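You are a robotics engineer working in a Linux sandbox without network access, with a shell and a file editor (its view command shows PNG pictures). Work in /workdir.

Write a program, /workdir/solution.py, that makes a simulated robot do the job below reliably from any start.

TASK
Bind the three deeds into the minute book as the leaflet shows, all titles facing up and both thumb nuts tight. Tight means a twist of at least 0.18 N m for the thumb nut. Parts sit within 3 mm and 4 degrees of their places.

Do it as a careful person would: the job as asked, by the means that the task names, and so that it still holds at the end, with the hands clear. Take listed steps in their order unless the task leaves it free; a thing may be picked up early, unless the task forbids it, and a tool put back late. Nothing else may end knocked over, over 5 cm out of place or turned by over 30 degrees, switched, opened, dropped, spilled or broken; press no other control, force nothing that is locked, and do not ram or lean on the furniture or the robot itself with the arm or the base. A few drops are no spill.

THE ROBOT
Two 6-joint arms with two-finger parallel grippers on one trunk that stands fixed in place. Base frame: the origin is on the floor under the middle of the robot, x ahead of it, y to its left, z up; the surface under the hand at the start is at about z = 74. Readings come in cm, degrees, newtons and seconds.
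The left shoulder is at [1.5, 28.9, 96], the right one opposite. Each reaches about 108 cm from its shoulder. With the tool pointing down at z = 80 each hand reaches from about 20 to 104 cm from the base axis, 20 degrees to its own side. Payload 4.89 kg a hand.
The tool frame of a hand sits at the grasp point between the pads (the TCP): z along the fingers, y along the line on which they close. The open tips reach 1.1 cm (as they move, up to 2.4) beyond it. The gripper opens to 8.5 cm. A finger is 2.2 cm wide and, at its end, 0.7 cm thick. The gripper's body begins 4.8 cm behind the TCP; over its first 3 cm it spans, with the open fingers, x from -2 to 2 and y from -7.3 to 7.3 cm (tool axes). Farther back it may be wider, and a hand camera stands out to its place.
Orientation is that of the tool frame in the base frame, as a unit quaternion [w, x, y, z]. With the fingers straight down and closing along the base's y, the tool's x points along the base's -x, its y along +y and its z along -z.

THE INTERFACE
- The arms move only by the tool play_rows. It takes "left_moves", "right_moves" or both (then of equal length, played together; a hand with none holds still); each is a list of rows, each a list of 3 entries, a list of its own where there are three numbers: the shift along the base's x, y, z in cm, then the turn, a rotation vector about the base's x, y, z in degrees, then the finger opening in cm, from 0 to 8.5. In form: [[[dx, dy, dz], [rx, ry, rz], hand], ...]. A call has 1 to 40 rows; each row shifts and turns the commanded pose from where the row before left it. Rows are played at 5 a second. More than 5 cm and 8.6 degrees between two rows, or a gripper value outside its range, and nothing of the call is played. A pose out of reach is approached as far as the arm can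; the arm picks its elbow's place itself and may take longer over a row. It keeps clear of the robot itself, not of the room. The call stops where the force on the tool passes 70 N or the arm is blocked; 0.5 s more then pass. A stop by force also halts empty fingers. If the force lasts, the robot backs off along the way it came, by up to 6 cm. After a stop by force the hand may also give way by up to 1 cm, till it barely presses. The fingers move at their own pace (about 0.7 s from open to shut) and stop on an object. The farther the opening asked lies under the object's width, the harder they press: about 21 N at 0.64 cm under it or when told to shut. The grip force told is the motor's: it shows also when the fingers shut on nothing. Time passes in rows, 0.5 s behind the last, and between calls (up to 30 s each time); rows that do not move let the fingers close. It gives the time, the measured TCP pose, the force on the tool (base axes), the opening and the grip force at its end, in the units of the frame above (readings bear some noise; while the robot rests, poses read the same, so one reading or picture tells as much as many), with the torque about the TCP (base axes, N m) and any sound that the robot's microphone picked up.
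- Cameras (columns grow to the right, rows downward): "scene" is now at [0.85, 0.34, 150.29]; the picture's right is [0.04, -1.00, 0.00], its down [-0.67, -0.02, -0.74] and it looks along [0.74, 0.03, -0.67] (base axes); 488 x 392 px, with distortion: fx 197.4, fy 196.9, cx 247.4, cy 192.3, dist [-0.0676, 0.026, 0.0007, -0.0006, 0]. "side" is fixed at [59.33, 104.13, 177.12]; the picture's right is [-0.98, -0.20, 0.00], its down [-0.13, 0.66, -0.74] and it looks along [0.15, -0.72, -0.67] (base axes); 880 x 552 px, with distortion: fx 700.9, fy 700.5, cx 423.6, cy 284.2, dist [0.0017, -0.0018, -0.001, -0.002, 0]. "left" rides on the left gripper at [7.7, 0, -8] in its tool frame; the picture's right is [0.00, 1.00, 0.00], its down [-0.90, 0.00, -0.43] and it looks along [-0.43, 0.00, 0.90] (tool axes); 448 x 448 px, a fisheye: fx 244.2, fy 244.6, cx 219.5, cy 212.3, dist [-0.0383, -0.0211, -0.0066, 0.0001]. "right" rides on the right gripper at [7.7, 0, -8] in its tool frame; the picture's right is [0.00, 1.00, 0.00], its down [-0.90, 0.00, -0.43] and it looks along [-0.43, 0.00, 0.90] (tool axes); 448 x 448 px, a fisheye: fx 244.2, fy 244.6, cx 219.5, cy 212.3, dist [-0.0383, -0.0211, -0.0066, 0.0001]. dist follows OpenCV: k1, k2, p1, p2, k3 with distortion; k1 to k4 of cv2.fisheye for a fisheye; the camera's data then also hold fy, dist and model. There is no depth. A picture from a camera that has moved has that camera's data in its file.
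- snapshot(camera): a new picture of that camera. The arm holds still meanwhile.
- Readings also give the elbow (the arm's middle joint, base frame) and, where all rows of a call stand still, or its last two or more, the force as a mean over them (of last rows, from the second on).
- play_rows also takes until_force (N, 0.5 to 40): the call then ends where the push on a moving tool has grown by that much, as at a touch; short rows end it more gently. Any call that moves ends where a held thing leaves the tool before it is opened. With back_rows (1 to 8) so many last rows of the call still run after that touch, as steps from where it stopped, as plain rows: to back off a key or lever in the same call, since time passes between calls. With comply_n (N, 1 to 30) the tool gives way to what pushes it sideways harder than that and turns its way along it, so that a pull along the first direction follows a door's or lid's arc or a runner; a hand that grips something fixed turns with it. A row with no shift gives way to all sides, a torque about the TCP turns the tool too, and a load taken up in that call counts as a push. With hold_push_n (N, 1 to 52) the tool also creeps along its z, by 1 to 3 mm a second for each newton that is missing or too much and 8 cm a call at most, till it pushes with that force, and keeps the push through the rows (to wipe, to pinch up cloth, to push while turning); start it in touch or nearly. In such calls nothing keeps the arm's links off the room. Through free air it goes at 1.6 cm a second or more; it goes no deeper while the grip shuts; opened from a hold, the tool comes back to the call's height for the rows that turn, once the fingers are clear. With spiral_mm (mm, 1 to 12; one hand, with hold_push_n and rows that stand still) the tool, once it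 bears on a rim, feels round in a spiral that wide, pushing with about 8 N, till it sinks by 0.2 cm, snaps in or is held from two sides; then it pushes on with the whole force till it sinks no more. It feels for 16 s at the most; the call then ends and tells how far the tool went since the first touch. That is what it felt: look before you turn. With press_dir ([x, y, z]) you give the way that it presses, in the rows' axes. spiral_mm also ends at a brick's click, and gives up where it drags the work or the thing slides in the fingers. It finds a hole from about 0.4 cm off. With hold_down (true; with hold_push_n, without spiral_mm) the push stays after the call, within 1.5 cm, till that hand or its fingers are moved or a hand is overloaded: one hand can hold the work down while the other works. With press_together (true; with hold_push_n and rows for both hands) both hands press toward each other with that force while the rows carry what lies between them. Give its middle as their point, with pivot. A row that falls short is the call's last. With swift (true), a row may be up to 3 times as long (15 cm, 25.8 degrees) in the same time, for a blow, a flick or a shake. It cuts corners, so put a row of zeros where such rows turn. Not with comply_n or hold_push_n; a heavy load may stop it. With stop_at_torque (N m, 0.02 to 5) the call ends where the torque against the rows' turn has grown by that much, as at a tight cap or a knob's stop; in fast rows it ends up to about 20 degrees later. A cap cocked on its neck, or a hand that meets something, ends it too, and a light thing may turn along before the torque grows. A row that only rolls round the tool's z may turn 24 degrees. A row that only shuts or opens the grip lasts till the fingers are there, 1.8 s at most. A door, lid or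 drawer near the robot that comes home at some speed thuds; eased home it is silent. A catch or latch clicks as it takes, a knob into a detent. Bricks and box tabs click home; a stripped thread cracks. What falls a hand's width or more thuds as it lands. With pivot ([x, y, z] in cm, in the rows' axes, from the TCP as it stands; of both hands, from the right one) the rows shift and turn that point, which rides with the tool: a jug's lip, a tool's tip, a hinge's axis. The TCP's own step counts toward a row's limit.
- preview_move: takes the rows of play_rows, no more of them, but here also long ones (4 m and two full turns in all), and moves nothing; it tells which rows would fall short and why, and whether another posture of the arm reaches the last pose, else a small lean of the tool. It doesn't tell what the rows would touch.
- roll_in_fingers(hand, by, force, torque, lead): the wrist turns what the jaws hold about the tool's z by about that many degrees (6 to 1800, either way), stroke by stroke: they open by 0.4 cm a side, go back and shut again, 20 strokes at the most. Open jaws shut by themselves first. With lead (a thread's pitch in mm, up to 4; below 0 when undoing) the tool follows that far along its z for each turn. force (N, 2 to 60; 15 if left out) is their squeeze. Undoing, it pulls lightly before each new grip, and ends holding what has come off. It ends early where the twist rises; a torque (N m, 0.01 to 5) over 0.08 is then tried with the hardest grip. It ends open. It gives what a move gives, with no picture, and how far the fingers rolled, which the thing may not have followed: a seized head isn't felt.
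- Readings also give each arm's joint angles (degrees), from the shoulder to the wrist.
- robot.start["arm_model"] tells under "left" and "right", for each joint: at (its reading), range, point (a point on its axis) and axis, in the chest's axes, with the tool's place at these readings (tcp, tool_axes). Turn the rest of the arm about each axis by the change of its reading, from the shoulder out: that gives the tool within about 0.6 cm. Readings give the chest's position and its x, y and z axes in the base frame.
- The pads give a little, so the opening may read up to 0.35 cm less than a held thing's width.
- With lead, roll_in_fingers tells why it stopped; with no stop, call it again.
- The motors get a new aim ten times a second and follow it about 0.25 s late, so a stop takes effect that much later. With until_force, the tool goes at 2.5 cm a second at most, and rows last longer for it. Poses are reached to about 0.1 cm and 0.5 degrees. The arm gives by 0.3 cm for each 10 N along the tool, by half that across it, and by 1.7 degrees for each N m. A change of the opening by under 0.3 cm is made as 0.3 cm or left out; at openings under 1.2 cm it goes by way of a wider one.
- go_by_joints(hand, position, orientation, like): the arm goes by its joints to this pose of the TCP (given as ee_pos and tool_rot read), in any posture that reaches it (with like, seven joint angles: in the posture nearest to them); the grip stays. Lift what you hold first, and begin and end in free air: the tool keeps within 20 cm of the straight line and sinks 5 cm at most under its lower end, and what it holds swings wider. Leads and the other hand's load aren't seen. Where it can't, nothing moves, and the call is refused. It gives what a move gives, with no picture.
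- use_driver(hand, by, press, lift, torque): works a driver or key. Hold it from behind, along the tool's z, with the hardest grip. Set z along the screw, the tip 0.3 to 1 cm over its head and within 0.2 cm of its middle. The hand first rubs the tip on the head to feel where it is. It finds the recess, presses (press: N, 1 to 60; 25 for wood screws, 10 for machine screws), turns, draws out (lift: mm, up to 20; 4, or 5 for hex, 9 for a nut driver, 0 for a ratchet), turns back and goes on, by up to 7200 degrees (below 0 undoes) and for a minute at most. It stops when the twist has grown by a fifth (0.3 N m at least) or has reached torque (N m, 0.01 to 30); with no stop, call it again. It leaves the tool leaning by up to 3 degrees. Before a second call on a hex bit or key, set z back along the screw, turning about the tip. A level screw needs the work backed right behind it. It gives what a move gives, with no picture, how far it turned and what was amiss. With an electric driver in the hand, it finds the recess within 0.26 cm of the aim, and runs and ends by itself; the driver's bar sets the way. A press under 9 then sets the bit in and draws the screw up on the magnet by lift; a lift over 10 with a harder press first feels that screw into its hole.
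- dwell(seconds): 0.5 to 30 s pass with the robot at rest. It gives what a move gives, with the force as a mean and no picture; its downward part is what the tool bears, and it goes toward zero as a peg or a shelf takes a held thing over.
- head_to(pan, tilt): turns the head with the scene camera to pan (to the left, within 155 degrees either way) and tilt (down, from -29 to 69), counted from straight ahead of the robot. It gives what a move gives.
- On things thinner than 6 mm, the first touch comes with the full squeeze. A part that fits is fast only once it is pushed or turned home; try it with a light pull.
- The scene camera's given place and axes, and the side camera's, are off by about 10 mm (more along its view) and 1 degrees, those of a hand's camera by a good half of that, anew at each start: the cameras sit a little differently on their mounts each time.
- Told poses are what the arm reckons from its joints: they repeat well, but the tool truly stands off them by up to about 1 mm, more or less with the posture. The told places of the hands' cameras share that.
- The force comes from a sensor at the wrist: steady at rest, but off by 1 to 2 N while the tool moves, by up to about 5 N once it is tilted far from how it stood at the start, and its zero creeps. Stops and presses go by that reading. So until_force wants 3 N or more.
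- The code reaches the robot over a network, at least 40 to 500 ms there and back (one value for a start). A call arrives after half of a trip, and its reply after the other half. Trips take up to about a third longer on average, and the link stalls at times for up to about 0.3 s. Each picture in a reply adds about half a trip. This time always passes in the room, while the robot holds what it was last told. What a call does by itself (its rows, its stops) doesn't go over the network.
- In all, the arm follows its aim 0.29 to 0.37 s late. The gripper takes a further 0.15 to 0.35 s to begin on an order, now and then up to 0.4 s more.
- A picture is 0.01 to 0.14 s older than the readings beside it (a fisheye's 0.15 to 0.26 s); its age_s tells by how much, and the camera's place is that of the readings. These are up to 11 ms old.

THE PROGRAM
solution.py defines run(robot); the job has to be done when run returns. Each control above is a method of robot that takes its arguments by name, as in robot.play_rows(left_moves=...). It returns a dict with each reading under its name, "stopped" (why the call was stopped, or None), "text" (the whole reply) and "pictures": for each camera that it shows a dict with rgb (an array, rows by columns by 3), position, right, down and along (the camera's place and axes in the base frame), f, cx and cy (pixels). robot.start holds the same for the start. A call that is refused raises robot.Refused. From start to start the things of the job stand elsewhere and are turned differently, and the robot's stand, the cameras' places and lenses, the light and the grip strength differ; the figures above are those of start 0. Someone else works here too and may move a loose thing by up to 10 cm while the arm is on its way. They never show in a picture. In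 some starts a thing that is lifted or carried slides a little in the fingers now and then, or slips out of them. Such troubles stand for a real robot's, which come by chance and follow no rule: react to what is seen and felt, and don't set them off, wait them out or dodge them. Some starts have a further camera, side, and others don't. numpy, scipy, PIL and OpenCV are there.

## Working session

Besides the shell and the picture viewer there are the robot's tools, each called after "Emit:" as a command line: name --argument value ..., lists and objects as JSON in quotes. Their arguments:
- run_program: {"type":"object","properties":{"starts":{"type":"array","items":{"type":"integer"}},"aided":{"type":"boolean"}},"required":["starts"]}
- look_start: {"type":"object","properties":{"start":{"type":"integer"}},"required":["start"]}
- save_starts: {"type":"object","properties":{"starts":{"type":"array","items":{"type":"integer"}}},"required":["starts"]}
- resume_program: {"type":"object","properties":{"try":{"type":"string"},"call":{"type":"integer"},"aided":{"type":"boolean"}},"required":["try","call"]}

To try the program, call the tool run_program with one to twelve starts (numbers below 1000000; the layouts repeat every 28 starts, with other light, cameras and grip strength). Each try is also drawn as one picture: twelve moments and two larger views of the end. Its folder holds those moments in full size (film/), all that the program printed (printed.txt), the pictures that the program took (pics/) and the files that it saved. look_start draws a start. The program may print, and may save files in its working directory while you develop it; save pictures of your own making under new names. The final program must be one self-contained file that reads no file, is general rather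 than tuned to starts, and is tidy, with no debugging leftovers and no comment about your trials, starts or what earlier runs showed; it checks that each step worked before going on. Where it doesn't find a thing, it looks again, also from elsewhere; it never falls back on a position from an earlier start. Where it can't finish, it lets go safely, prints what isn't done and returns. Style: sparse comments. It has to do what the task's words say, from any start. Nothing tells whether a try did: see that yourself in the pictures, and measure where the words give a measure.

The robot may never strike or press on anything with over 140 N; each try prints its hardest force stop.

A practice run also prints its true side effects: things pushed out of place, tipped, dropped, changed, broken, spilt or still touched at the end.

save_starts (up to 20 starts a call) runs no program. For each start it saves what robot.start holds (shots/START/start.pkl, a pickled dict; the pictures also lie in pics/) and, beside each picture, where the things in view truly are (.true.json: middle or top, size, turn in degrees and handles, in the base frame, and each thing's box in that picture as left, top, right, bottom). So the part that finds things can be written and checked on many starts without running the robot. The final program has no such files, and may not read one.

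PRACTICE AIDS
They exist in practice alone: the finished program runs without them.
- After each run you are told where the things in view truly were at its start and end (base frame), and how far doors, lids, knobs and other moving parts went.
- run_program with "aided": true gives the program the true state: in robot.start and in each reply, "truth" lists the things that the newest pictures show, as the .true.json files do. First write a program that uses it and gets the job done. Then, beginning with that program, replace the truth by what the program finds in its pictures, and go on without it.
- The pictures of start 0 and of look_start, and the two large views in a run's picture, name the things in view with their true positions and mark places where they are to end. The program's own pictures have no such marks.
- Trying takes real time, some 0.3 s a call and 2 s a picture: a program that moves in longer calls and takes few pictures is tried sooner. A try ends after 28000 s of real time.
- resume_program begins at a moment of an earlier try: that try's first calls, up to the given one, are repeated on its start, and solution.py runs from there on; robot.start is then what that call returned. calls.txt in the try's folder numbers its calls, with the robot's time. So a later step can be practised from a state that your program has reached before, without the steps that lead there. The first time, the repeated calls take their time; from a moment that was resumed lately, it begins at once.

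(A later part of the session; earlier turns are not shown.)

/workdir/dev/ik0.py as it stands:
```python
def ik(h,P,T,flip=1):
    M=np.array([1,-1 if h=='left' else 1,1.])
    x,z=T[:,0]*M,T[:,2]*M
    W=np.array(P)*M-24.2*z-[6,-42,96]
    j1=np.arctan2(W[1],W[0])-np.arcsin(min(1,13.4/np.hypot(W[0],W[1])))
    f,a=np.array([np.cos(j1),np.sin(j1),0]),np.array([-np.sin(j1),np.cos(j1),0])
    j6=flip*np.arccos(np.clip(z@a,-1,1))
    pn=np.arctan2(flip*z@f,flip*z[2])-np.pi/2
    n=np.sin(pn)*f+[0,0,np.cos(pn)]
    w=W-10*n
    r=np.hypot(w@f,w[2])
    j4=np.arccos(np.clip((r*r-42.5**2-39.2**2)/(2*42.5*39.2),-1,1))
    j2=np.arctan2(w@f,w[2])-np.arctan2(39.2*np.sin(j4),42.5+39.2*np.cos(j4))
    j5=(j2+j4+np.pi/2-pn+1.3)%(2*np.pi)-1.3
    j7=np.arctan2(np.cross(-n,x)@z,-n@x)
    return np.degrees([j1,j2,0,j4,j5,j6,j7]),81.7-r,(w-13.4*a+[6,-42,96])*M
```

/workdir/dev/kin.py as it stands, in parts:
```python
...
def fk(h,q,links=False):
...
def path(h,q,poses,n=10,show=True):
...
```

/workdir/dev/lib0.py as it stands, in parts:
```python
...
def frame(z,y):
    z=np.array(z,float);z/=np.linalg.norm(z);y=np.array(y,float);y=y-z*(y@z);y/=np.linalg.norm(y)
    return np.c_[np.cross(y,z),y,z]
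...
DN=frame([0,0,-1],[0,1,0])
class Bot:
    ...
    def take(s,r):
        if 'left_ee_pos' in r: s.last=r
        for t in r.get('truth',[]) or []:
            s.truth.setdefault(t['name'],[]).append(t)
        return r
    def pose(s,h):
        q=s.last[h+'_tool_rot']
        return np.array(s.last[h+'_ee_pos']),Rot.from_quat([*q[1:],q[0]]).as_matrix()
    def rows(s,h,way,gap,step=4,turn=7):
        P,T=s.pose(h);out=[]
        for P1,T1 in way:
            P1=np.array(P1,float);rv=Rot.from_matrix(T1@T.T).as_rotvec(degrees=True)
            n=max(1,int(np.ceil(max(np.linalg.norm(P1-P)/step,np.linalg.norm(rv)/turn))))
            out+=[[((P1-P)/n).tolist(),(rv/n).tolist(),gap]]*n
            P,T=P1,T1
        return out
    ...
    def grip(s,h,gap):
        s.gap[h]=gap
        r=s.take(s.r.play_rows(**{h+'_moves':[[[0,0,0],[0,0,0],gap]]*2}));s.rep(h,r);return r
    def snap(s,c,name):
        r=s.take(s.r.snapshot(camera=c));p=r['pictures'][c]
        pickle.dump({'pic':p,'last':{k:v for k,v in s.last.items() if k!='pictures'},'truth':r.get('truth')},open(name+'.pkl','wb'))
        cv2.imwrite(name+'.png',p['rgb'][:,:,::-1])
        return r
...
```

View /workdir/w/a.png

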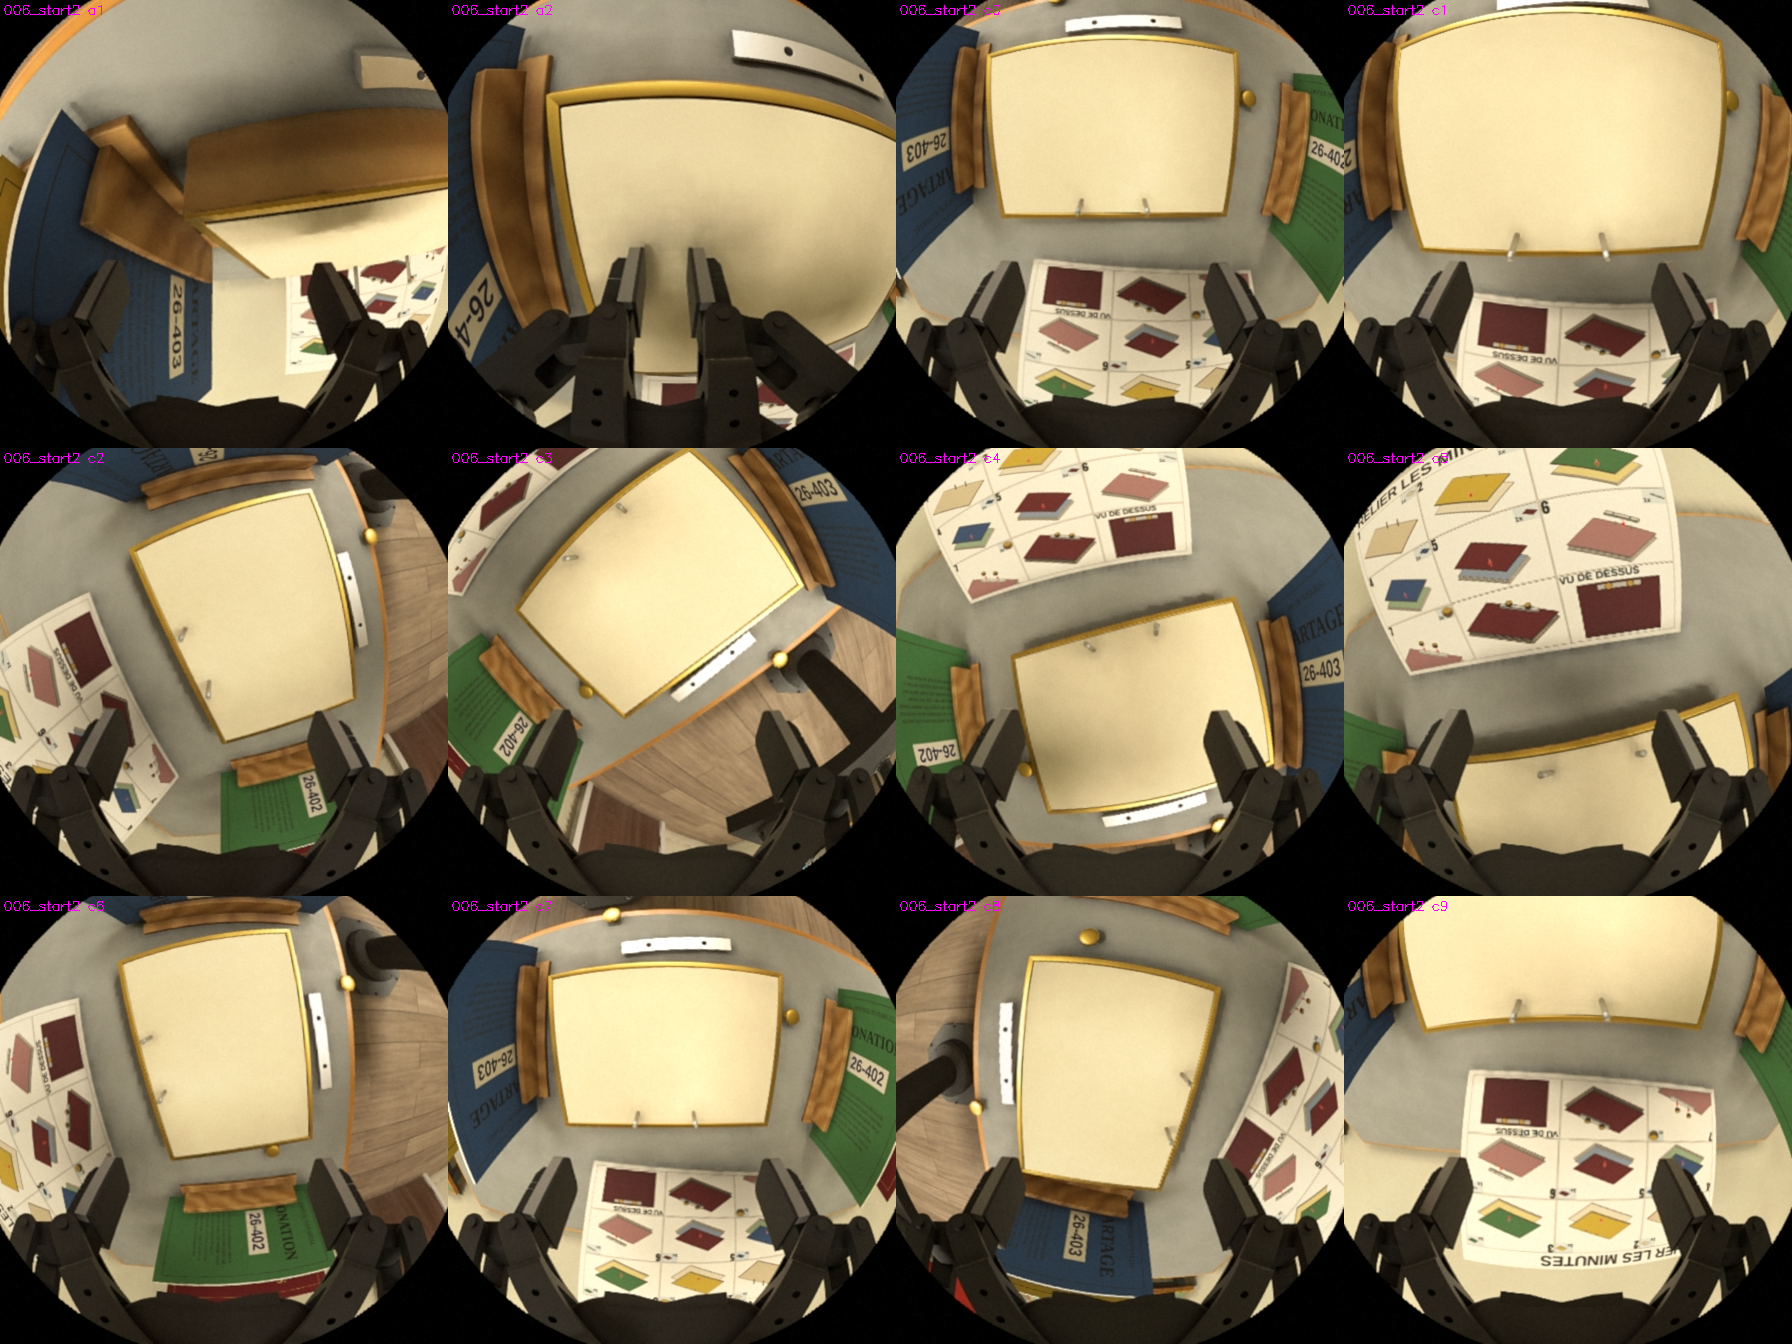

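View /workdir/w/b.png

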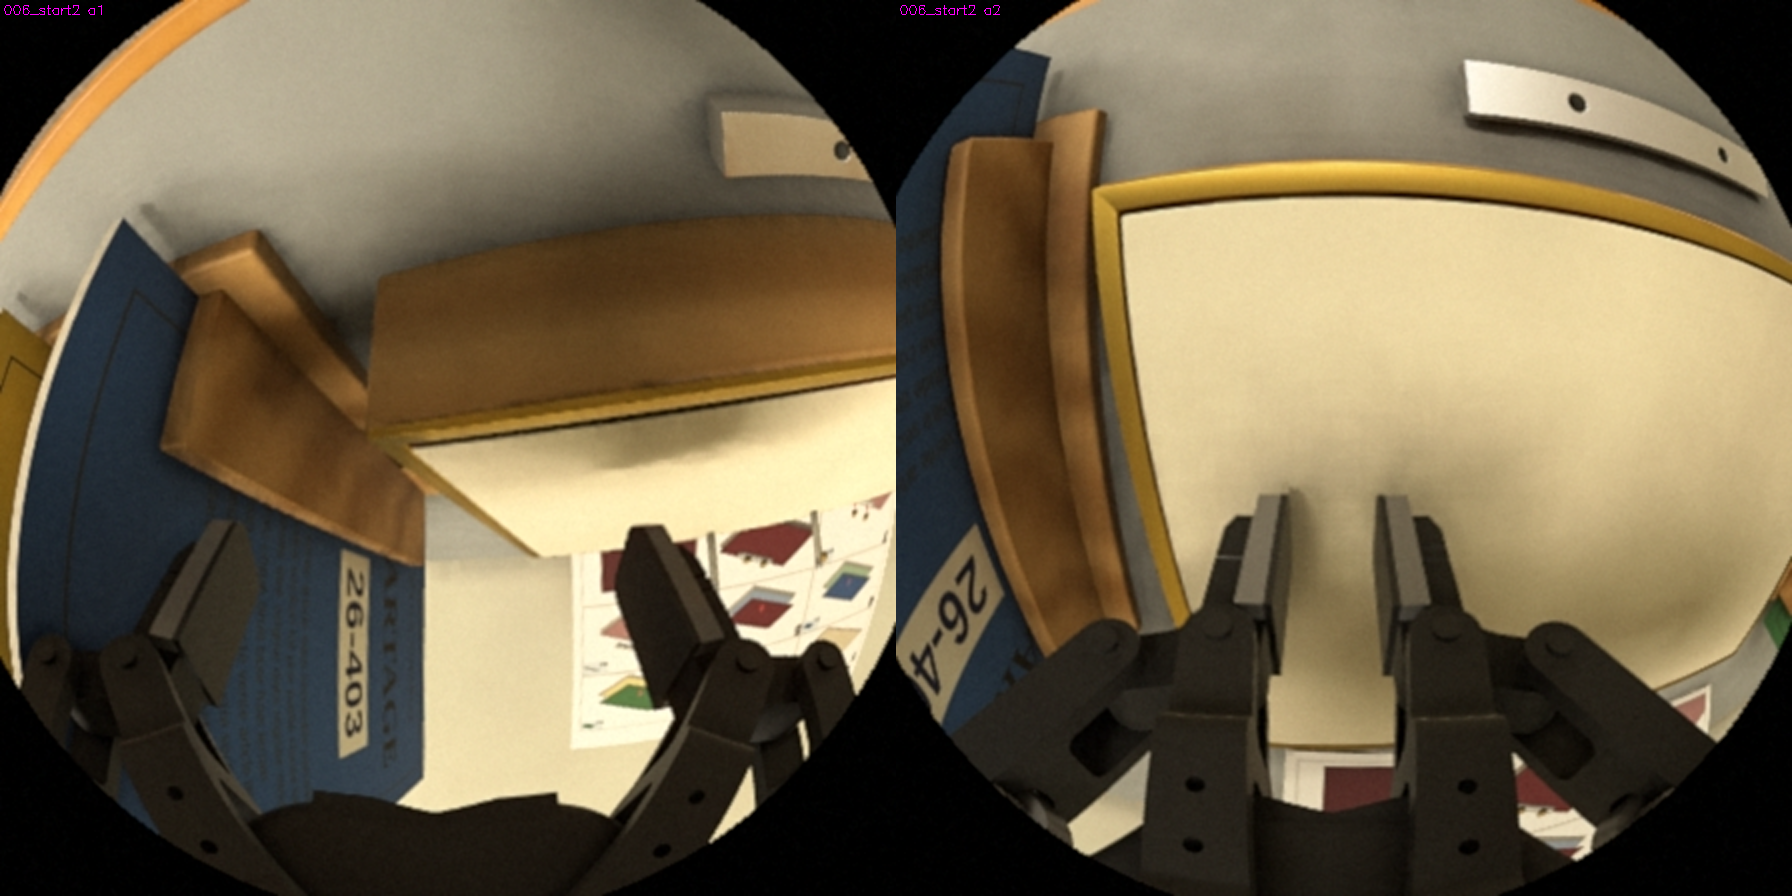

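```bash
cd /workdir; cat > dev/vis0.py <<'EOF'
import numpy as np, cv2, pickle
from scipy.spatial.transform import Rotation as Rot
from scipy.optimize import least_squares
from scipy.ndimage import map_coordinates, gaussian_filter1d
def rot(v): return Rot.from_rotvec(np.array(v,float),degrees=True).as_matrix()
class View:
    def __init__(s,pic,mount=np.zeros(6)):
        s.pic=pic;s.rgb=pic['rgb'].astype(np.float32);s.mount=np.array(mount)
        s.R0=Rot.from_matrix(np.c_[pic['right'],pic['down'],pic['along']]).as_matrix();s.P0=np.array(pic['position'],float)
    def place(s,mount=None):
        m=s.mount if mount is None else mount
        return s.P0+s.R0@m[:3],s.R0@rot(m[3:6])
    def px(s,X,mount=None):
        P,R=s.place(mount);c=(np.asarray(X,float)-P)@R;p=s.pic;k=p['dist']
        if p['model']=='fisheye':
            r=np.hypot(c[...,0],c[...,1])+1e-9;t=np.arctan2(r,c[...,2]);t=np.minimum(t,1.25)
            g=t*(1+t**2*(k[0]+t**2*(k[1]+t**2*(k[2]+t**2*k[3]))))/r
            x,y=c[...,0]*g,c[...,1]*g
        else:
            z=np.maximum(c[...,2],1e-3);x,y=c[...,0]/z,c[...,1]/z;r=x*x+y*y;g=1+r*(k[0]+r*(k[1]+r*k[4]))
            x,y=x*g+2*k[2]*x*y+k[3]*(r+2*x*x),y*g+k[2]*(r+2*y*y)+2*k[3]*x*y
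        return np.stack([p['f']*x+p['cx'],p['fy']*y+p['cy']],-1)
    def ray(s,uv):
        p=s.pic;k=p['dist'];uv=np.asarray(uv,float)
        x,y=(uv[...,0]-p['cx'])/p['f'],(uv[...,1]-p['cy'])/p['fy'];r=np.hypot(x,y)+1e-9;t=r.copy()
        for _ in range(12): t=r/(1+t**2*(k[0]+t**2*(k[1]+t**2*(k[2]+t**2*k[3]))))
        return np.stack([x/r*np.sin(t),y/r*np.sin(t),np.cos(t)],-1)@s.place()[1].T
    def on(s,uv,z):
        d=s.ray(uv);P=s.place()[0];return P+d*((z-P[2])/d[...,2])[...,None]
    def flat(s,C,R,w,h,res,interp=cv2.INTER_CUBIC):
        a,b=np.meshgrid(np.arange(-w,w+res/2,res),np.arange(-h,h+res/2,res))
        uv=s.px(np.asarray(C)+a[...,None]*R[:,0]+b[...,None]*R[:,1]).astype(np.float32)
        return cv2.remap(s.rgb,uv[...,0],uv[...,1],interp)
def load(f,mount=np.zeros(6)):
    d=pickle.load(open(f,'rb'));v=View(d['pic'],mount);v.d=d;return v
def outline(hx,hy,step=1.0,trim=.7):
    P=[];N=[]
    for s in(1,-1):
        for y in np.arange(-hy+trim,hy-trim+1e-6,step): P.append([s*hx,y,0]);N.append([s,0,0])
        for x in np.arange(-hx+trim,hx-trim+1e-6,step): P.append([x,s*hy,0]);N.append([0,s,0])
    return np.array(P,float),np.array(N,float)
def edges(v,img,X,N,reach,thr):
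    uv=v.px(X);t=v.px(X+.05*np.cross(N,[0,0,1]))-uv;n=np.c_[t[:,1],-t[:,0]];n/=np.linalg.norm(n,axis=1)[:,None]
    n*=np.sign(((v.px(X+.05*N)-uv)*n).sum(1))[:,None];t=np.c_[-n[:,1],n[:,0]]
    s=np.arange(-reach-2,reach+2.01,.25)
    prof=np.mean([map_coordinates(img,(uv[:,None]+s[:,None]*n[:,None]+k*t[:,None])[...,::-1].transpose(2,0,1),order=1) for k in(-1.5,-.5,.5,1.5)],0)
    g=-gaussian_filter1d(prof,2.5,axis=1,order=1)*4
    i=g[:,8:-8].argmax(1)+8;r=np.arange(len(i));a,b,c=g[r,i-1],g[r,i],g[r,i+1]
    off=s[i]+.25*np.clip(.5*(a-c)/(a-2*b+c-1e-9),-1,1)
    ok=(b>thr)&(i>8)&(i<len(s)-9)&(np.hypot(*(uv-[v.pic['cx'],v.pic['cy']]).T)<215)&(uv.min(1)>4)&(uv.max(1)<443)
    return uv+off[:,None]*n,n,ok
def fit_board(views,b,mount,fixmount=False):
    B,BN=outline(11,15.35)
    def pts(b): return B@rot([0,0,b[2]]).T+[b[0],b[1],b[3]],BN@rot([0,0,b[2]]).T
    x=np.r_[b,mount,0.]
    for reach in(10,6,3,2):
        obs=[]
        for v in views:
            v.mount=x[4:10];obs.append(edges(v,v.rgb[...,2],*pts(x[:4]),reach,8))
        def res(x,each=False):
            X=pts(x[:4])[0]
            r=[(((v.px(X,x[4:10])-uv)*n).sum(1)+x[10])[ok] for v,(uv,n,ok) in zip(views,obs)]
            if each: return r
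            return np.r_[np.concatenate(r),(x[4:10]-mount)*(1000 if fixmount else 1),(x[3]-79.4)*1]
        x=least_squares(res,x,loss='soft_l1' if reach>3 else 'cauchy',f_scale=.4).x
    for v in views: v.mount=x[4:10]
    return x,[(round(float(np.median(np.abs(r))),2),len(r)) for r in res(x,True)]
EOF
cat > dev/t2.py <<'EOF'
exec(open('/workdir/dev/vis0.py').read())
np.set_printoptions(precision=3,suppress=True,linewidth=160)
R='/workdir/runs/006_start2/'
vs=[load(R+'c%d.pkl'%i) for i in range(10)]
x,r=fit_board(vs,[79.5,28.6,1,79.4],np.zeros(6));print(x,r)
for sub in([0,1,2,3],[1,3,8],[0,2,4],[7,8,6,9],[0,4,5]):
    print(sub,*fit_board([vs[i] for i in sub],[79.5,28.6,1,79.4],np.zeros(6)))
for v in vs: print(*fit_board([v],x[:4],x[4:10],True))
print(*fit_board([load(R+'d.pkl')],x[:4],x[4:10],True))
np.save('/workdir/w/m2.npy',x)
B=rot([0,0,x[2]]);ims=[]
for f in [R+'c%d.pkl'%i for i in (1,4,5,9)]+['/workdir/runs/004_start2/a%d.pkl'%i for i in(2,3,4)]:
    v=load(f,x[4:10]);row=[]
    for z in(79.4,83.4):
        for s in(-4,4):
            im=v.flat(np.r_[x[:2],z]+B@[9.3,s,0],B,1,1,.01)
            cv2.circle(im,(100,100),25,(255,0,0),1);row.append(im)
    ims.append(np.vstack(row))
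cv2.imwrite('/workdir/w/a.png',np.hstack(ims)[...,::-1].clip(0,255))
EOF
python3 dev/t2.py
```

```text
[79.457 28.617  0.802 79.361 -0.036 -0.     0.993 -0.215  0.104 -0.388  0.279] [(0.41, 98), (0.2, 85), (0.24, 102), (0.26, 102), (0.29, 98), (0.12, 42), (0.29, 102), (0.17, 102), (0.11, 102), (0.25, 46)]
[0, 1, 2, 3] [79.551 28.606  0.08  79.336 -0.137  0.242  1.141  0.275 -0.018  0.445  0.058] [(0.11, 102), (0.19, 85), (0.12, 102), (0.27, 102)]
[1, 3, 8] [79.496 28.623  0.783 79.378 -0.291  0.06   1.087 -0.07   0.501 -0.169 -0.177] [(0.13, 84), (0.27, 102), (0.16, 100)]
[0, 2, 4] [79.458 28.158  3.19  79.984 -0.281  0.179  0.632 -0.073  0.695 -2.703 -0.607] [(0.17, 102), (0.09, 102), (0.17, 97)]
[7, 8, 6, 9] [79.439 28.592  0.668 79.452 -0.09   0.109  0.983 -0.087  0.113 -0.31   0.14 ] [(0.15, 102), (0.17, 102), (0.12, 102), (0.15, 45)]
[0, 4, 5] [79.601 28.655  0.788 79.174  0.014 -0.002  1.238 -0.115  0.092 -0.275  0.043] [(0.14, 102), (0.18, 98), (0.17, 41)]
[79.553 28.588  0.905 79.402 -0.036 -0.     0.993 -0.215  0.104 -0.388  0.019] [(0.14, 101)]
[79.497 28.619  0.947 79.392 -0.036 -0.     0.993 -0.215  0.104 -0.388  0.161] [(0.13, 85)]
[79.437 28.501  0.766 79.607 -0.036 -0.     0.993 -0.215  0.104 -0.388 -0.283] [(0.11, 102)]
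[81.979 31.264 -0.81  79.4   -0.036 -0.     0.993 -0.215  0.104 -0.388 18.288] [(0.02, 7)]
[79.538 28.651  0.998 79.788 -0.036 -0.     0.993 -0.215  0.104 -0.388 -1.003] [(0.1, 97)]
[79.469 28.634  0.791 79.339 -0.036 -0.     0.993 -0.215  0.104 -0.388  0.084] [(0.05, 42)]
[79.383 28.559  0.641 79.637 -0.036 -0.     0.993 -0.215  0.104 -0.388 -0.426] [(0.13, 102)]
[79.496 28.602  0.763 79.135 -0.036 -0.     0.993 -0.215  0.104 -0.388  0.983] [(0.08, 102)]
[79.486 28.619  0.702 79.322 -0.036 -0.     0.993 -0.215  0.104 -0.388  0.289] [(0.16, 102)]
[79.428 28.602  0.809 79.493 -0.036 -0.     0.993 -0.215  0.104 -0.388 -0.305] [(0.07, 46)]
[79.495 28.596  0.705 79.519 -0.036 -0.     0.993 -0.215  0.104 -0.388 -0.133] [(0.1, 85)][ WARN:0@1.641] global loadsave.cpp:1063 imwrite_ Unsupported depth image for selected encoder is fallbacked to CV_8U.
```

View /workdir/w/a.png

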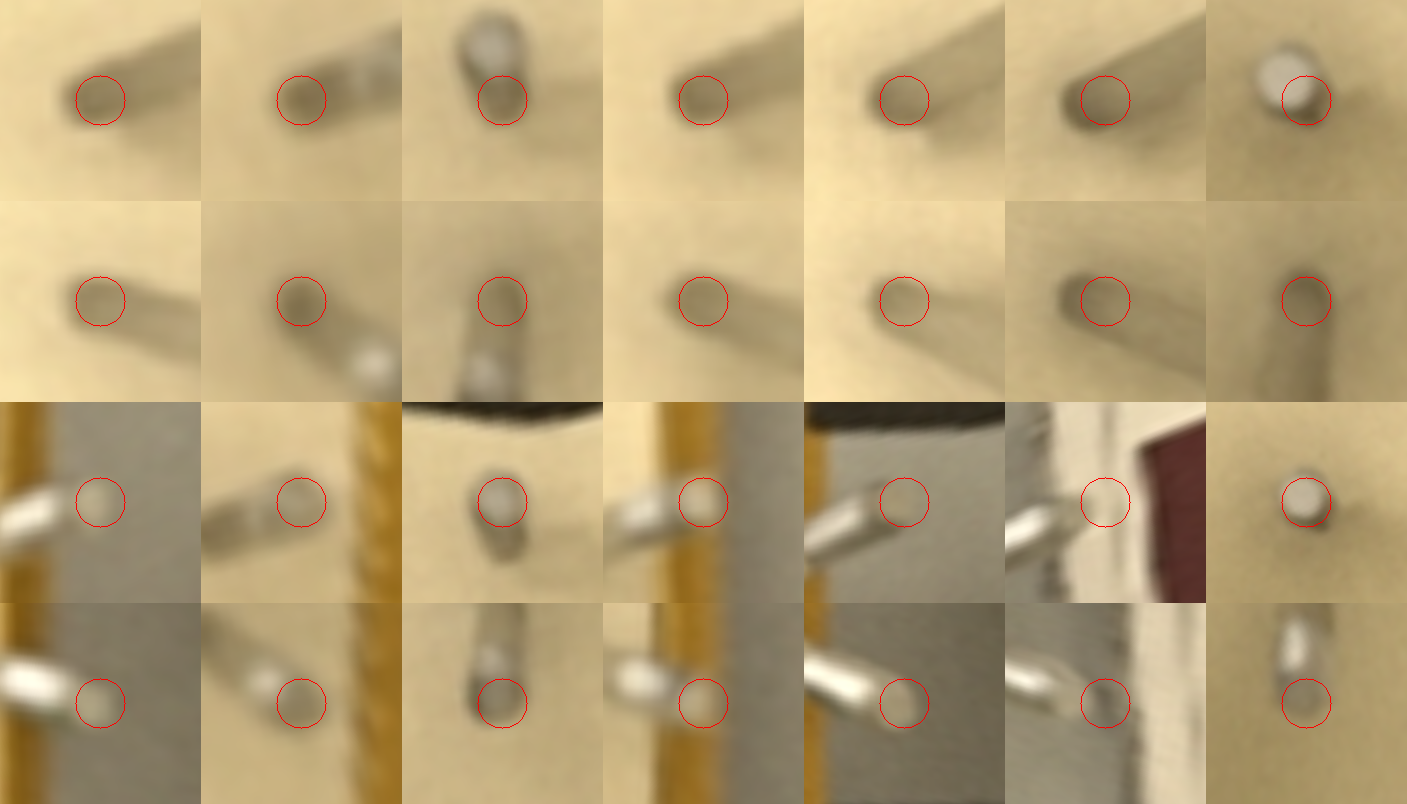

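```bash
cd /workdir; cat > dev/lib1.py <<'EOF'
class Bot(Bot):
    def __init__(s,robot):
        super().__init__(robot);s.cmd={h:s.pose(h) for h in('left','right')}
    def go(s,h,*way,gap=None,step=4,turn=7,**kw):
        if gap is not None: s.gap[h]=gap
        P,T=s.cmd[h];rows=[];poses=[(P,T)]
        for P1,T1 in way:
            P1=np.array(P1,float);rv=Rot.from_matrix(T1@T.T).as_rotvec(degrees=True)
            n=max(1,int(np.ceil(max(np.linalg.norm(P1-P)/step,np.linalg.norm(rv)/turn))))
            rows+=[[((P1-P)/n).tolist(),(rv/n).tolist(),s.gap[h]]]*n
            poses+=[(P+(P1-P)*k/n,rot(rv*k/n)@T) for k in range(1,n+1)]
            P,T=P1,T1
        for i in range(0,len(rows),40):
            r=s.take(s.r.play_rows(**{h+'_moves':rows[i:i+40]},**kw))
            bad=r['stopped'] or 'out of reach' in r['text']
            if bad: print('   !',[l for l in r['text'].split('\n') if 'reach' in l or 'stopped' in l]);break
        s.cmd[h]=s.pose(h) if bad else (P,T)
        s.rep(h,r)
        return r
    def rep(s,h,r):
        P,T=s.pose(h);C=s.cmd[h]
        print('t=%.1f'%r['time'],h[0],P,'dP',(P-C[0]).round(2),'dR',Rot.from_matrix(T@C[1].T).as_rotvec(degrees=True).round(2),'F',r.get(h+'_mean force',r[h+'_contact_force']),'M',r[h+'_torque'],'g',r[h+'_finger_gap'],r[h+'_grip_force'],'q',r[h+'_joint angles'],r.get('sound',''))
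    def joints(s,h,P,T,flip):
        q=Rot.from_matrix(T).as_quat()
        r=s.take(s.r.go_by_joints(hand=h,position=list(map(float,P)),orientation=[q[3],*q[:3]],like=ik(h,P,T,flip)[0].tolist()))
        s.cmd[h]=(np.array(P,float),T);s.rep(h,r);return r
    def by(s,h,d=(0,0,0),r=(0,0,0),**kw):
        P,T=s.cmd[h];return s.go(h,(P+d,rot(r)@T),**kw)
    def tr(s,name,cam='side'):
        s.take(s.r.snapshot(camera=cam));t=s.truth[name][-1];print('   ',name,t['centre'],t['yaw'],t['tilt'],t['foot_top_z']);return t
EOF
cat > dev/e4.py <<'EOF'
def run(robot):
    b=Bot(robot)
    c=np.array([79.47,28.61,79.4]);B=rot([0,0,.8])
    b.go('left',([60,45,112],DN))
    al=-8
    Td=rot([0,0,-5])@rot([0,-al,0])@DN
    G=np.array([75.4,-2.9,96])+1.0*Td[:,2]
    b.go('right',(G+[0,0,8],Td),gap=3);b.go('right',(G,Td),step=2);b.grip('right',0)
    b.go('right',(G+[0,0,7],Td),(G+[0,0,23],Td),([60,-15,119],Td),step=3)
    print(ik('right',*b.cmd['right']))
    T1=rot([0,0,10])@rot([75,0,0])@DN
    b.go('right',([58,0,112],T1),step=3,turn=6);print(ik('right',*b.cmd['right']));b.tr('yellow punched deed')
    T2=rot([0,0,-30])@rot([90,0,0])@DN
    print(ik('right',[62,4,112],T2,-1))
    r=b.joints('right',[62,4,112],T2,-1);print(r['text']);b.tr('yellow punched deed')
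    Tp=B@rot([0,4,0])@rot([0,0,-al])@frame([1,0,0],[0,0,1])
    P=c+B@[9.3,0,5.0]-B@rot([0,4,0])@[18.8,0,0]
    b.go('right',(P+[-3,0,20],Tp),(P+[-3,0,3],Tp),step=3,turn=6);b.tr('yellow punched deed')
    T=rot([0,-40,0])@rot([0,0,165])@DN
    b.go('left',([70,35,108],rot([0,0,90])@DN),([76,29,104],rot([0,0,165])@DN),([87,29,93],T));b.snap('left','a1')
    b.go('right',(P,Tp),step=1);b.snap('left','a2');b.snap('right','b2');b.snap('side','s2')
    for d,r in [((0,0,0),(0,0,0))]*3+[((.03,0,0),(0,0,0))]*4+[((-.03,0,0),(0,0,0))]*4+[((0,.03,0),(0,0,0))]*4+[((0,-.03,0),(0,0,0))]*4+[((0,0,0),(0,0,.1))]*4+[((0,0,0),(0,0,-.1))]*4:
        b.by('right',d,r);p=robot.snapshot(camera='right')['pictures']['right']
        T=np.c_[p['right'],p['down'],p['along']]
        if not b.n: T0=T;b.n=1
        print('     cam',p['position'],Rot.from_matrix(T@T0.T).as_rotvec(degrees=True).round(2))
    b.snap('left','a3')
EOF
cat dev/lib0.py dev/ik0.py dev/lib1.py dev/e4.py > solution.py
```

```text
(no output)
```

Emit:
run_program --starts '[2]' --aided true

```text
start 2: the program crashed; ended at 13 s after 8 calls; force stops 0; side effects: mb yellow is still touched; picture: runs/007_start2/film.png
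truly, at the start (base frame, cm): yellow punched deed middle [75.4, -2.9, 85.5], turned -5.0 degrees; green punched deed middle [81.1, 58.4, 85.5], turned 177.0 degrees; blue punched deed middle [76.2, 6.1, 85.5], turned -5.0 degrees; red book cover middle [81.5, 67.4, 86.0], turned 177.0 degrees; clamp bar middle [63.9, 30.1, 74.5], turned -86.0 degrees; thumb nut middle [73.7, 48.6, 74.8], turned -57.0 degrees; thumb nut middle [58.2, 20.3, 74.8], turned -66.0 degrees; deed holder middle [75.8, 1.6, 77.0], turned -95.0 degrees; back board middle [79.5, 28.6, 81.2], turned -89.0 degrees
truly, at the end (base frame, cm): yellow punched deed middle [58.0, 9.3, 109.4], turned 1.0 degrees; green punched deed middle [81.1, 58.4, 85.5], turned 177.0 degrees; blue punched deed middle [75.6, 8.5, 85.5], turned -2.0 degrees; red book cover middle [81.5, 67.4, 86.0], turned 177.0 degrees; clamp bar middle [63.9, 30.1, 74.5], turned -86.0 degrees; thumb nut middle [73.7, 48.6, 74.8], turned -57.0 degrees; thumb nut middle [58.2, 20.3, 74.8], turned -66.0 degrees; deed holder middle [75.4, 3.9, 77.0], turned -92.0 degrees; back board middle [79.5, 28.6, 81.2], turned -89.0 degrees
.07] F [-1.0, -0.1, -0.3] M [0.01, -0.19, 0.0] g 3.05 0.1 q [18.8, 49.8, 0.0, 33.1, 75.5, 86.9, 23.5] 
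t=5.4 r [75.32 -2.88 95.02] dP [0.06 0.01 0.01] dR [0.11 0.03 0.05] F [0.1, 0.5, 0.1] M [-0.07, 0.0, 0.02] g 3.05 0.0 q [18.7, 49.5, 0.0, 45.5, 87.6, 86.7, 23.4] 
t=7.2 r [75.32 -2.89 95.01] dP [ 0.06 -0.    0.  ] dR [ 0.11  0.03 -0.06] F [-0.06, 0.39, 0.28] M [-0.06, 0.05, -0.06] g 0.6 39.0 q [18.7, 49.4, 0.0, 45.5, 87.7, 86.7, 23.5] 
   ! ['right hand out of reach, approached as far as the arm can: row 7 (row 7: joint 3 at its end (1 is at the shoulder); short by 1.7 cm and 0.0 degrees)']
t=9.4 r [ 75.17  -2.94 110.95] dP [0. 0. 0.] dR [0. 0. 0.] F [-0.4, 0.4, -3.2] M [-0.04, -0.05, 0.0] g 0.6 38.7 q [18.7, 59.9, 0.0, 1.3, 54.0, 86.7, 23.4] 
(array([18.69535077, 59.92476115,  0.        ,  1.30019724, 54.04659286,
       86.6181409 , 23.42236467]), np.float64(0.005250388960845953), array([ 73.38410505, -19.19783292, 136.16809278]))
t=12.8 r [5.8040e+01 7.0000e-02 1.1196e+02] dP [ 0.04  0.07 -0.04] dR [-0.33 -0.12 -0.08] F [1.0, 3.5, -2.7] M [-0.4, 0.04, 0.24] g 0.6 39.3 q [5.7, 16.6, 0.0, 97.1, 98.6, 15.8, -15.7] 
(array([  5.6186144 ,  16.57644885,   0.        ,  97.07899368,
        97.74204099,  15.61268023, -16.49049827]), np.float64(27.54963389741939), array([ 53.80047027, -37.29744357, 121.00526253]))
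    yellow punched deed [58.0, 9.3, 109.4] 1.0 16 [105.6, 113.1]
(array([ 14.32706124,  16.92886254,   0.        ,  95.02979409,
        21.95865663, -44.32706124, -90.        ]), np.float64(26.466305202219857), array([ 53.21591923, -29.94106089, 122.        ]))
Traceback (most recent call last):
  File "solution.py", line 116, in run
    r=b.joints('right',[62,4,112],T2,-1);print(r['text']);b.tr('yellow punched deed')
  File "solution.py", line 96, in joints
    r=s.take(s.r.go_by_joints(hand=h,position=list(map(float,P)),orientation=[q[3],*q[:3]],like=ik(h,P,T,flip)[0].tolist()))
             ~~~~~~~~~~~~~~~~^^^^^^^^^^^^^^^^^^^^^^^^^^^^^^^^^^^^^^^^^^^^^^^^^^^^^^^^^^^^^^^^^^^^^^^^^^^^^^^^^^^^^^^^^^^^^^
Refused: it found no way there; nothing moved
```

```bash
cd /workdir; cat > dev/t3.py <<'EOF'
import sys;sys.path.insert(0,'/workdir/dev')
from kin import *
q0=np.array([5.7,16.6,0,97.1,98.6,15.8,-15.7]);q1=np.array([14.3,16.9,0,95,22,-44.3,-90])
for t in np.linspace(0,1,8):
    p,T=fk('right',q0+t*(q1-q0));print(p.round(1),T[:,2].round(2),T[:,1].round(2))
EOF
python3 dev/t3.py
cat > dev/e5.py <<'EOF'
def run(robot):
    b=Bot(robot)
    b.go('left',([55,50,112],DN))
    T1=rot([0,0,10])@rot([75,0,0])@DN
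    def tryj(P,T,flip):
        try:
            print('try',ik('right',P,T,flip)[0].round(0))
            r=b.joints('right',P,T,flip);return True
        except robot.Refused as e: print('  refused',e)
    b.go('right',([54,-14,115],DN),([58,0,112],T1))
    for yaw in(-10,-20,-30,-45,-60,-90):
        T2=rot([0,0,yaw])@rot([90,0,0])@DN
        if tryj([62,4,112],T2,-1): tryj([58,0,112],T1,1)
    T0=rot([0,0,5])@rot([89,0,0])@DN
    b.go('right',([58,0,112],T0))
    b.go('right',([58,0,112],rot([0,0,5])@rot([110,0,0])@DN),turn=3)
    for k in range(8):
        b.by('right',r=(0,0,-10))
    b.snap('side','s')
EOF
cat dev/lib0.py dev/ik0.py dev/lib1.py dev/e5.py > solution.py
```

```text
[5.81e+01 1.00e-01 1.12e+02] [-0.17  0.95 -0.26] [-0.05  0.26  0.96]
[ 56.9   1.9 114. ] [-0.17  0.98 -0.11] [-0.03  0.11  0.99]
[ 56.7   3.3 115.8] [-0.13  0.99  0.02] [-0.01 -0.02  1.  ]
[ 57.4   4.2 117. ] [-0.04  0.99  0.12] [ 0.01 -0.12  0.99]
[ 58.6   4.8 117.2] [0.09 0.98 0.17] [ 0.   -0.17  0.99]
[ 60.    5.  116.5] [0.23 0.96 0.17] [-0.01 -0.17  0.99]
[ 61.2   4.8 114.7] [0.37 0.92 0.11] [-0.01 -0.11  0.99]
[ 62.    4.  112.1] [0.5  0.87 0.  ] [-0. -0.  1.]
```

Emit:
run_program --starts '[2]' --aided true

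```text
start 2: the program ran to its end; ended at 53 s after 25 calls; force stops 0; side effects: none; picture: runs/008_start2/film.png
truly, at the start (base frame, cm): yellow punched deed middle [75.4, -2.9, 85.5], turned -5.0 degrees; green punched deed middle [81.1, 58.4, 85.5], turned 177.0 degrees; blue punched deed middle [76.2, 6.1, 85.5], turned -5.0 degrees; red book cover middle [81.5, 67.4, 86.0], turned 177.0 degrees; clamp bar middle [63.9, 30.1, 74.5], turned -86.0 degrees; thumb nut middle [73.7, 48.6, 74.8], turned -57.0 degrees; thumb nut middle [58.2, 20.3, 74.8], turned -66.0 degrees; deed holder middle [75.8, 1.6, 77.0], turned -95.0 degrees; back board middle [79.5, 28.6, 81.2], turned -89.0 degrees
truly, at the end (base frame, cm): yellow punched deed middle [75.4, -2.9, 85.5], turned -5.0 degrees; green punched deed middle [81.1, 58.4, 85.5], turned 177.0 degrees; blue punched deed middle [76.2, 6.1, 85.5], turned -5.0 degrees; red book cover middle [81.5, 67.4, 86.0], turned 177.0 degrees; clamp bar middle [63.9, 30.1, 74.5], turned -86.0 degrees; thumb nut middle [73.7, 48.6, 74.8], turned -57.0 degrees; thumb nut middle [58.2, 20.3, 74.8], turned -66.0 degrees; deed holder middle [75.8, 1.6, 77.0], turned -95.0 degrees
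7980e+01 2.0000e-02 1.1198e+02] dP [-0.02  0.02 -0.02] dR [ 0.24 -0.02  0.23] F [0.8, 3.2, 0.3] M [-0.17, 0.03, 0.21] g 8.53 0.0 q [5.6, 16.7, 0.0, 96.9, 96.9, 15.5, -17.3] 
try [  41.   24.    0.   85.   19. -131.  -90.]
t=35.3 r [ 62.     4.02 112.01] dP [0.   0.02 0.01] dR [ 0.11 -0.   -0.11] F [2.2, 0.5, 2.6] M [0.07, 0.48, -0.03] g 8.53 0.0 q [41.5, 24.0, 0.0, 85.0, 19.0, -131.6, -89.9] 
try [  6.  17.   0.  97.  98.  16. -16.]
t=39.2 r [ 58.01   0.   112.  ] dP [0.01 0.   0.  ] dR [0.06 0.12 0.21] F [0.8, 3.0, -0.2] M [-0.09, 0.05, 0.21] g 8.53 0.0 q [5.6, 16.7, 0.0, 96.7, 96.6, 15.6, -17.3] 
t=40.8 r [ 5.7940e+01 -4.0000e-02  1.1204e+02] dP [-0.06 -0.04  0.04] dR [ 0.11 -0.11  0.03] F [1.3, 3.1, 0.5] M [-0.07, 0.02, 0.26] g 8.53 0.0 q [4.7, 17.2, 0.0, 103.8, 97.8, 1.0, -23.4] 
t=43.0 r [ 5.8000e+01 -4.0000e-02  1.1196e+02] dP [ 0.   -0.04 -0.04] dR [-0.28  0.13 -0.2 ] F [1.9, 3.1, 0.3] M [0.11, -0.06, 0.33] g 8.53 0.0 q [6.1, 27.5, 0.0, 110.8, 134.7, -19.9, -3.8] 
t=44.2 r [ 5.799e+01 -1.000e-02  1.120e+02] dP [-0.01 -0.01  0.  ] dR [ 0.29 -0.13  0.04] F [1.7, 3.4, 0.9] M [0.05, -0.01, 0.24] g 8.53 0.1 q [6.7, 20.8, 0.0, 113.4, 105.4, -23.3, -30.9] 
t=45.4 r [ 5.7960e+01 -5.0000e-02  1.1199e+02] dP [-0.04 -0.05 -0.01] dR [-0.19  0.1   0.07] F [2.2, 2.5, 1.2] M [-0.01, -0.01, 0.26] g 8.53 0.1 q [7.9, 16.4, 0.0, 114.5, 83.8, -29.9, -51.1] 
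t=46.5 r [ 5.7970e+01 -3.0000e-02  1.1197e+02] dP [-0.03 -0.03 -0.03] dR [-0.09  0.26  0.16] F [1.8, 2.8, 1.5] M [-0.01, 0.05, 0.12] g 8.53 0.0 q [10.3, 13.7, 0.0, 116.0, 71.7, -39.8, -64.2] 
t=47.7 r [ 5.7980e+01 -3.0000e-02  1.1197e+02] dP [-0.02 -0.03 -0.03] dR [ 0.07 -0.28 -0.06] F [1.8, 2.7, 1.6] M [0.01, 0.11, 0.05] g 8.53 0.1 q [13.8, 12.0, 0.0, 117.6, 65.6, -51.8, -73.4] 
t=49.1 r [ 5.7980e+01 -3.0000e-02  1.1201e+02] dP [-0.02 -0.03  0.01] dR [-0.09  0.19  0.1 ] F [2.6, 2.0, 1.8] M [-0.02, 0.14, 0.1] g 8.53 0.1 q [18.1, 10.8, 0.0, 118.2, 61.0, -64.7, -80.2] 
t=50.2 r [ 5.7970e+01 -1.0000e-02  1.1203e+02] dP [-0.03 -0.01  0.03] dR [-0.17  0.02  0.08] F [2.7, 2.3, 1.9] M [0.02, 0.17, 0.02] g 8.53 0.0 q [23.2, 10.9, 0.0, 117.9, 59.1, -78.8, -86.0] 
t=51.6 r [ 5.7970e+01 -2.0000e-02  1.1195e+02] dP [-0.03 -0.02 -0.05] dR [-0.24 -0.05 -0.  ] F [2.4, 1.5, 1.7] M [0.04, 0.19, 0.0] g 8.53 0.0 q [28.6, 12.1, 0.0, 116.4, 58.5, -93.3, -91.4] 
t=52.8 r [ 57.99  -0.   112.  ] dP [-0.01 -0.    0.  ] dR [-0.24 -0.07 -0.05] F [2.5, 1.1, 2.0] M [0.05, 0.23, -0.01] g 8.53 0.1 q [33.7, 14.3, 0.0, 113.6, 58.9, -107.5, -96.9]
```

```bash
cd /workdir; cat $(ls -d runs/* | tail -1)/printed.txt
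```

```text
t=1.8 l [ 54.99  50.04 111.91] dP [-0.01  0.04 -0.09] dR [-0.23  0.   -0.11] F [0.0, 0.3, 0.3] M [-0.02, -0.02, 0.0] g 8.53 0.0 q [-25.0, -1.8, 0.0, 95.2, 93.3, 89.9, -25.1] 
t=5.4 r [5.8000e+01 1.0000e-02 1.1204e+02] dP [0.   0.01 0.04] dR [-0.08 -0.12  0.32] F [0.0, 2.7, -0.3] M [-0.07, 0.01, 0.09] g 8.53 0.1 q [5.6, 16.6, 0.0, 96.8, 96.9, 15.8, -17.2] 
try [  9.  25.   0.  84.  19. -19. -90.]
t=7.9 r [ 62.02   3.98 112.03] dP [ 0.02 -0.02  0.03] dR [ 0.   -0.   -0.23] F [0.8, 2.7, 0.9] M [-0.13, 0.05, 0.1] g 8.53 0.0 q [9.4, 24.4, 0.0, 84.5, 18.9, -19.6, -89.9] 
try [  6.  17.   0.  97.  98.  16. -16.]
t=10.4 r [ 5.8040e+01 -1.0000e-02  1.1197e+02] dP [ 0.04 -0.01 -0.03] dR [ 0.24 -0.04  0.07] F [0.8, 3.3, 0.0] M [-0.14, 0.06, 0.22] g 8.53 0.0 q [5.6, 16.7, 0.0, 96.9, 97.1, 15.5, -17.2] 
try [ 11.  20.   0.  90.  21. -31. -90.]
t=12.9 r [ 62.03   3.99 112.03] dP [ 0.03 -0.01  0.03] dR [ 0.07 -0.09  0.21] F [1.4, 3.1, 1.8] M [-0.23, 0.13, 0.09] g 8.53 0.1 q [11.3, 20.3, 0.0, 90.5, 21.0, -31.1, -89.8] 
try [  6.  17.   0.  97.  98.  16. -16.]
t=15.4 r [ 58.04  -0.   112.04] dP [ 0.04 -0.    0.04] dR [ 0.09 -0.2   0.25] F [0.2, 3.1, 0.0] M [-0.12, 0.03, 0.14] g 8.53 0.1 q [5.6, 16.7, 0.0, 96.8, 97.0, 15.6, -17.2] 
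try [ 14.  17.   0.  95.  22. -44. -90.]
t=17.8 r [ 61.99   4.01 111.99] dP [-0.01  0.01 -0.01] dR [0.02 0.08 0.08] F [1.0, 2.7, 1.5] M [-0.17, 0.18, 0.0] g 8.53 0.1 q [14.3, 17.0, 0.0, 95.0, 22.0, -44.2, -89.8] 
try [  6.  17.   0.  97.  98.  16. -16.]
t=20.3 r [ 5.804e+01 -4.000e-02  1.120e+02] dP [ 0.04 -0.04  0.  ] dR [0.07 0.1  0.05] F [0.1, 3.7, -0.2] M [-0.13, 0.03, 0.14] g 8.53 0.1 q [5.6, 16.6, 0.0, 97.1, 97.5, 15.5, -16.6] 
try [ 21.  14.   0.  99.  23. -66. -90.]
t=22.8 r [ 61.96   3.95 111.95] dP [-0.04 -0.05 -0.05] dR [ 0.04 -0.11  0.18] F [2.0, 2.6, 2.2] M [-0.19, 0.31, -0.02] g 8.53 0.0 q [20.4, 14.2, 0.0, 98.8, 23.2, -65.2, -90.0] 
try [  6.  17.   0.  97.  98.  16. -16.]
t=25.4 r [5.7990e+01 4.0000e-02 1.1198e+02] dP [-0.01  0.04 -0.02] dR [-0.09  0.07 -0.11] F [0.1, 3.3, 0.2] M [-0.16, 0.02, 0.12] g 8.53 0.1 q [5.7, 16.6, 0.0, 97.2, 98.2, 15.7, -16.0] 
try [ 28.  15.   0.  98.  23. -88. -90.]
t=28.4 r [ 62.01   3.96 112.04] dP [ 0.01 -0.04  0.04] dR [-0.03  0.11  0.02] F [1.9, 1.9, 2.2] M [-0.12, 0.37, -0.06] g 8.53 0.0 q [28.1, 14.6, 0.0, 98.0, 22.4, -88.1, -89.9] 
try [  6.  17.   0.  97.  98.  16. -16.]
t=31.4 r [5.7980e+01 2.0000e-02 1.1198e+02] dP [-0.02  0.02 -0.02] dR [ 0.24 -0.02  0.23] F [0.8, 3.2, 0.3] M [-0.17, 0.03, 0.21] g 8.53 0.0 q [5.6, 16.7, 0.0, 96.9, 96.9, 15.5, -17.3] 
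try [  41.   24.    0.   85.   19. -131.  -90.]
t=35.3 r [ 62.     4.02 112.01] dP [0.   0.02 0.01] dR [ 0.11 -0.   -0.11] F [2.2, 0.5, 2.6] M [0.07, 0.48, -0.03] g 8.53 0.0 q [41.5, 24.0, 0.0, 85.0, 19.0, -131.6, -89.9] 
try [  6.  17.   0.  97.  98.  16. -16.]
t=39.2 r [ 58.01   0.   112.  ] dP [0.01 0.   0.  ] dR [0.06 0.12 0.21] F [0.8, 3.0, -0.2] M [-0.09, 0.05, 0.21] g 8.53 0.0 q [5.6, 16.7, 0.0, 96.7, 96.6, 15.6, -17.3] 
t=40.8 r [ 5.7940e+01 -4.0000e-02  1.1204e+02] dP [-0.06 -0.04  0.04] dR [ 0.11 -0.11  0.03] F [1.3, 3.1, 0.5] M [-0.07, 0.02, 0.26] g 8.53 0.0 q [4.7, 17.2, 0.0, 103.8, 97.8, 1.0, -23.4] 
t=43.0 r [ 5.8000e+01 -4.0000e-02  1.1196e+02] dP [ 0.   -0.04 -0.04] dR [-0.28  0.13 -0.2 ] F [1.9, 3.1, 0.3] M [0.11, -0.06, 0.33] g 8.53 0.0 q [6.1, 27.5, 0.0, 110.8, 134.7, -19.9, -3.8] 
t=44.2 r [ 5.799e+01 -1.000e-02  1.120e+02] dP [-0.01 -0.01  0.  ] dR [ 0.29 -0.13  0.04] F [1.7, 3.4, 0.9] M [0.05, -0.01, 0.24] g 8.53 0.1 q [6.7, 20.8, 0.0, 113.4, 105.4, -23.3, -30.9] 
t=45.4 r [ 5.7960e+01 -5.0000e-02  1.1199e+02] dP [-0.04 -0.05 -0.01] dR [-0.19  0.1   0.07] F [2.2, 2.5, 1.2] M [-0.01, -0.01, 0.26] g 8.53 0.1 q [7.9, 16.4, 0.0, 114.5, 83.8, -29.9, -51.1] 
t=46.5 r [ 5.7970e+01 -3.0000e-02  1.1197e+02] dP [-0.03 -0.03 -0.03] dR [-0.09  0.26  0.16] F [1.8, 2.8, 1.5] M [-0.01, 0.05, 0.12] g 8.53 0.0 q [10.3, 13.7, 0.0, 116.0, 71.7, -39.8, -64.2] 
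t=47.7 r [ 5.7980e+01 -3.0000e-02  1.1197e+02] dP [-0.02 -0.03 -0.03] dR [ 0.07 -0.28 -0.06] F [1.8, 2.7, 1.6] M [0.01, 0.11, 0.05] g 8.53 0.1 q [13.8, 12.0, 0.0, 117.6, 65.6, -51.8, -73.4] 
t=49.1 r [ 5.7980e+01 -3.0000e-02  1.1201e+02] dP [-0.02 -0.03  0.01] dR [-0.09  0.19  0.1 ] F [2.6, 2.0, 1.8] M [-0.02, 0.14, 0.1] g 8.53 0.1 q [18.1, 10.8, 0.0, 118.2, 61.0, -64.7, -80.2] 
t=50.2 r [ 5.7970e+01 -1.0000e-02  1.1203e+02] dP [-0.03 -0.01  0.03] dR [-0.17  0.02  0.08] F [2.7, 2.3, 1.9] M [0.02, 0.17, 0.02] g 8.53 0.0 q [23.2, 10.9, 0.0, 117.9, 59.1, -78.8, -86.0] 
t=51.6 r [ 5.7970e+01 -2.0000e-02  1.1195e+02] dP [-0.03 -0.02 -0.05] dR [-0.24 -0.05 -0.  ] F [2.4, 1.5, 1.7] M [0.04, 0.19, 0.0] g 8.53 0.0 q [28.6, 12.1, 0.0, 116.4, 58.5, -93.3, -91.4] 
t=52.8 r [ 57.99  -0.   112.  ] dP [-0.01 -0.    0.  ] dR [-0.24 -0.07 -0.05] F [2.5, 1.1, 2.0] M [0.05, 0.23, -0.01] g 8.53 0.1 q [33.7, 14.3, 0.0, 113.6, 58.9, -107.5, -96.9] 
```

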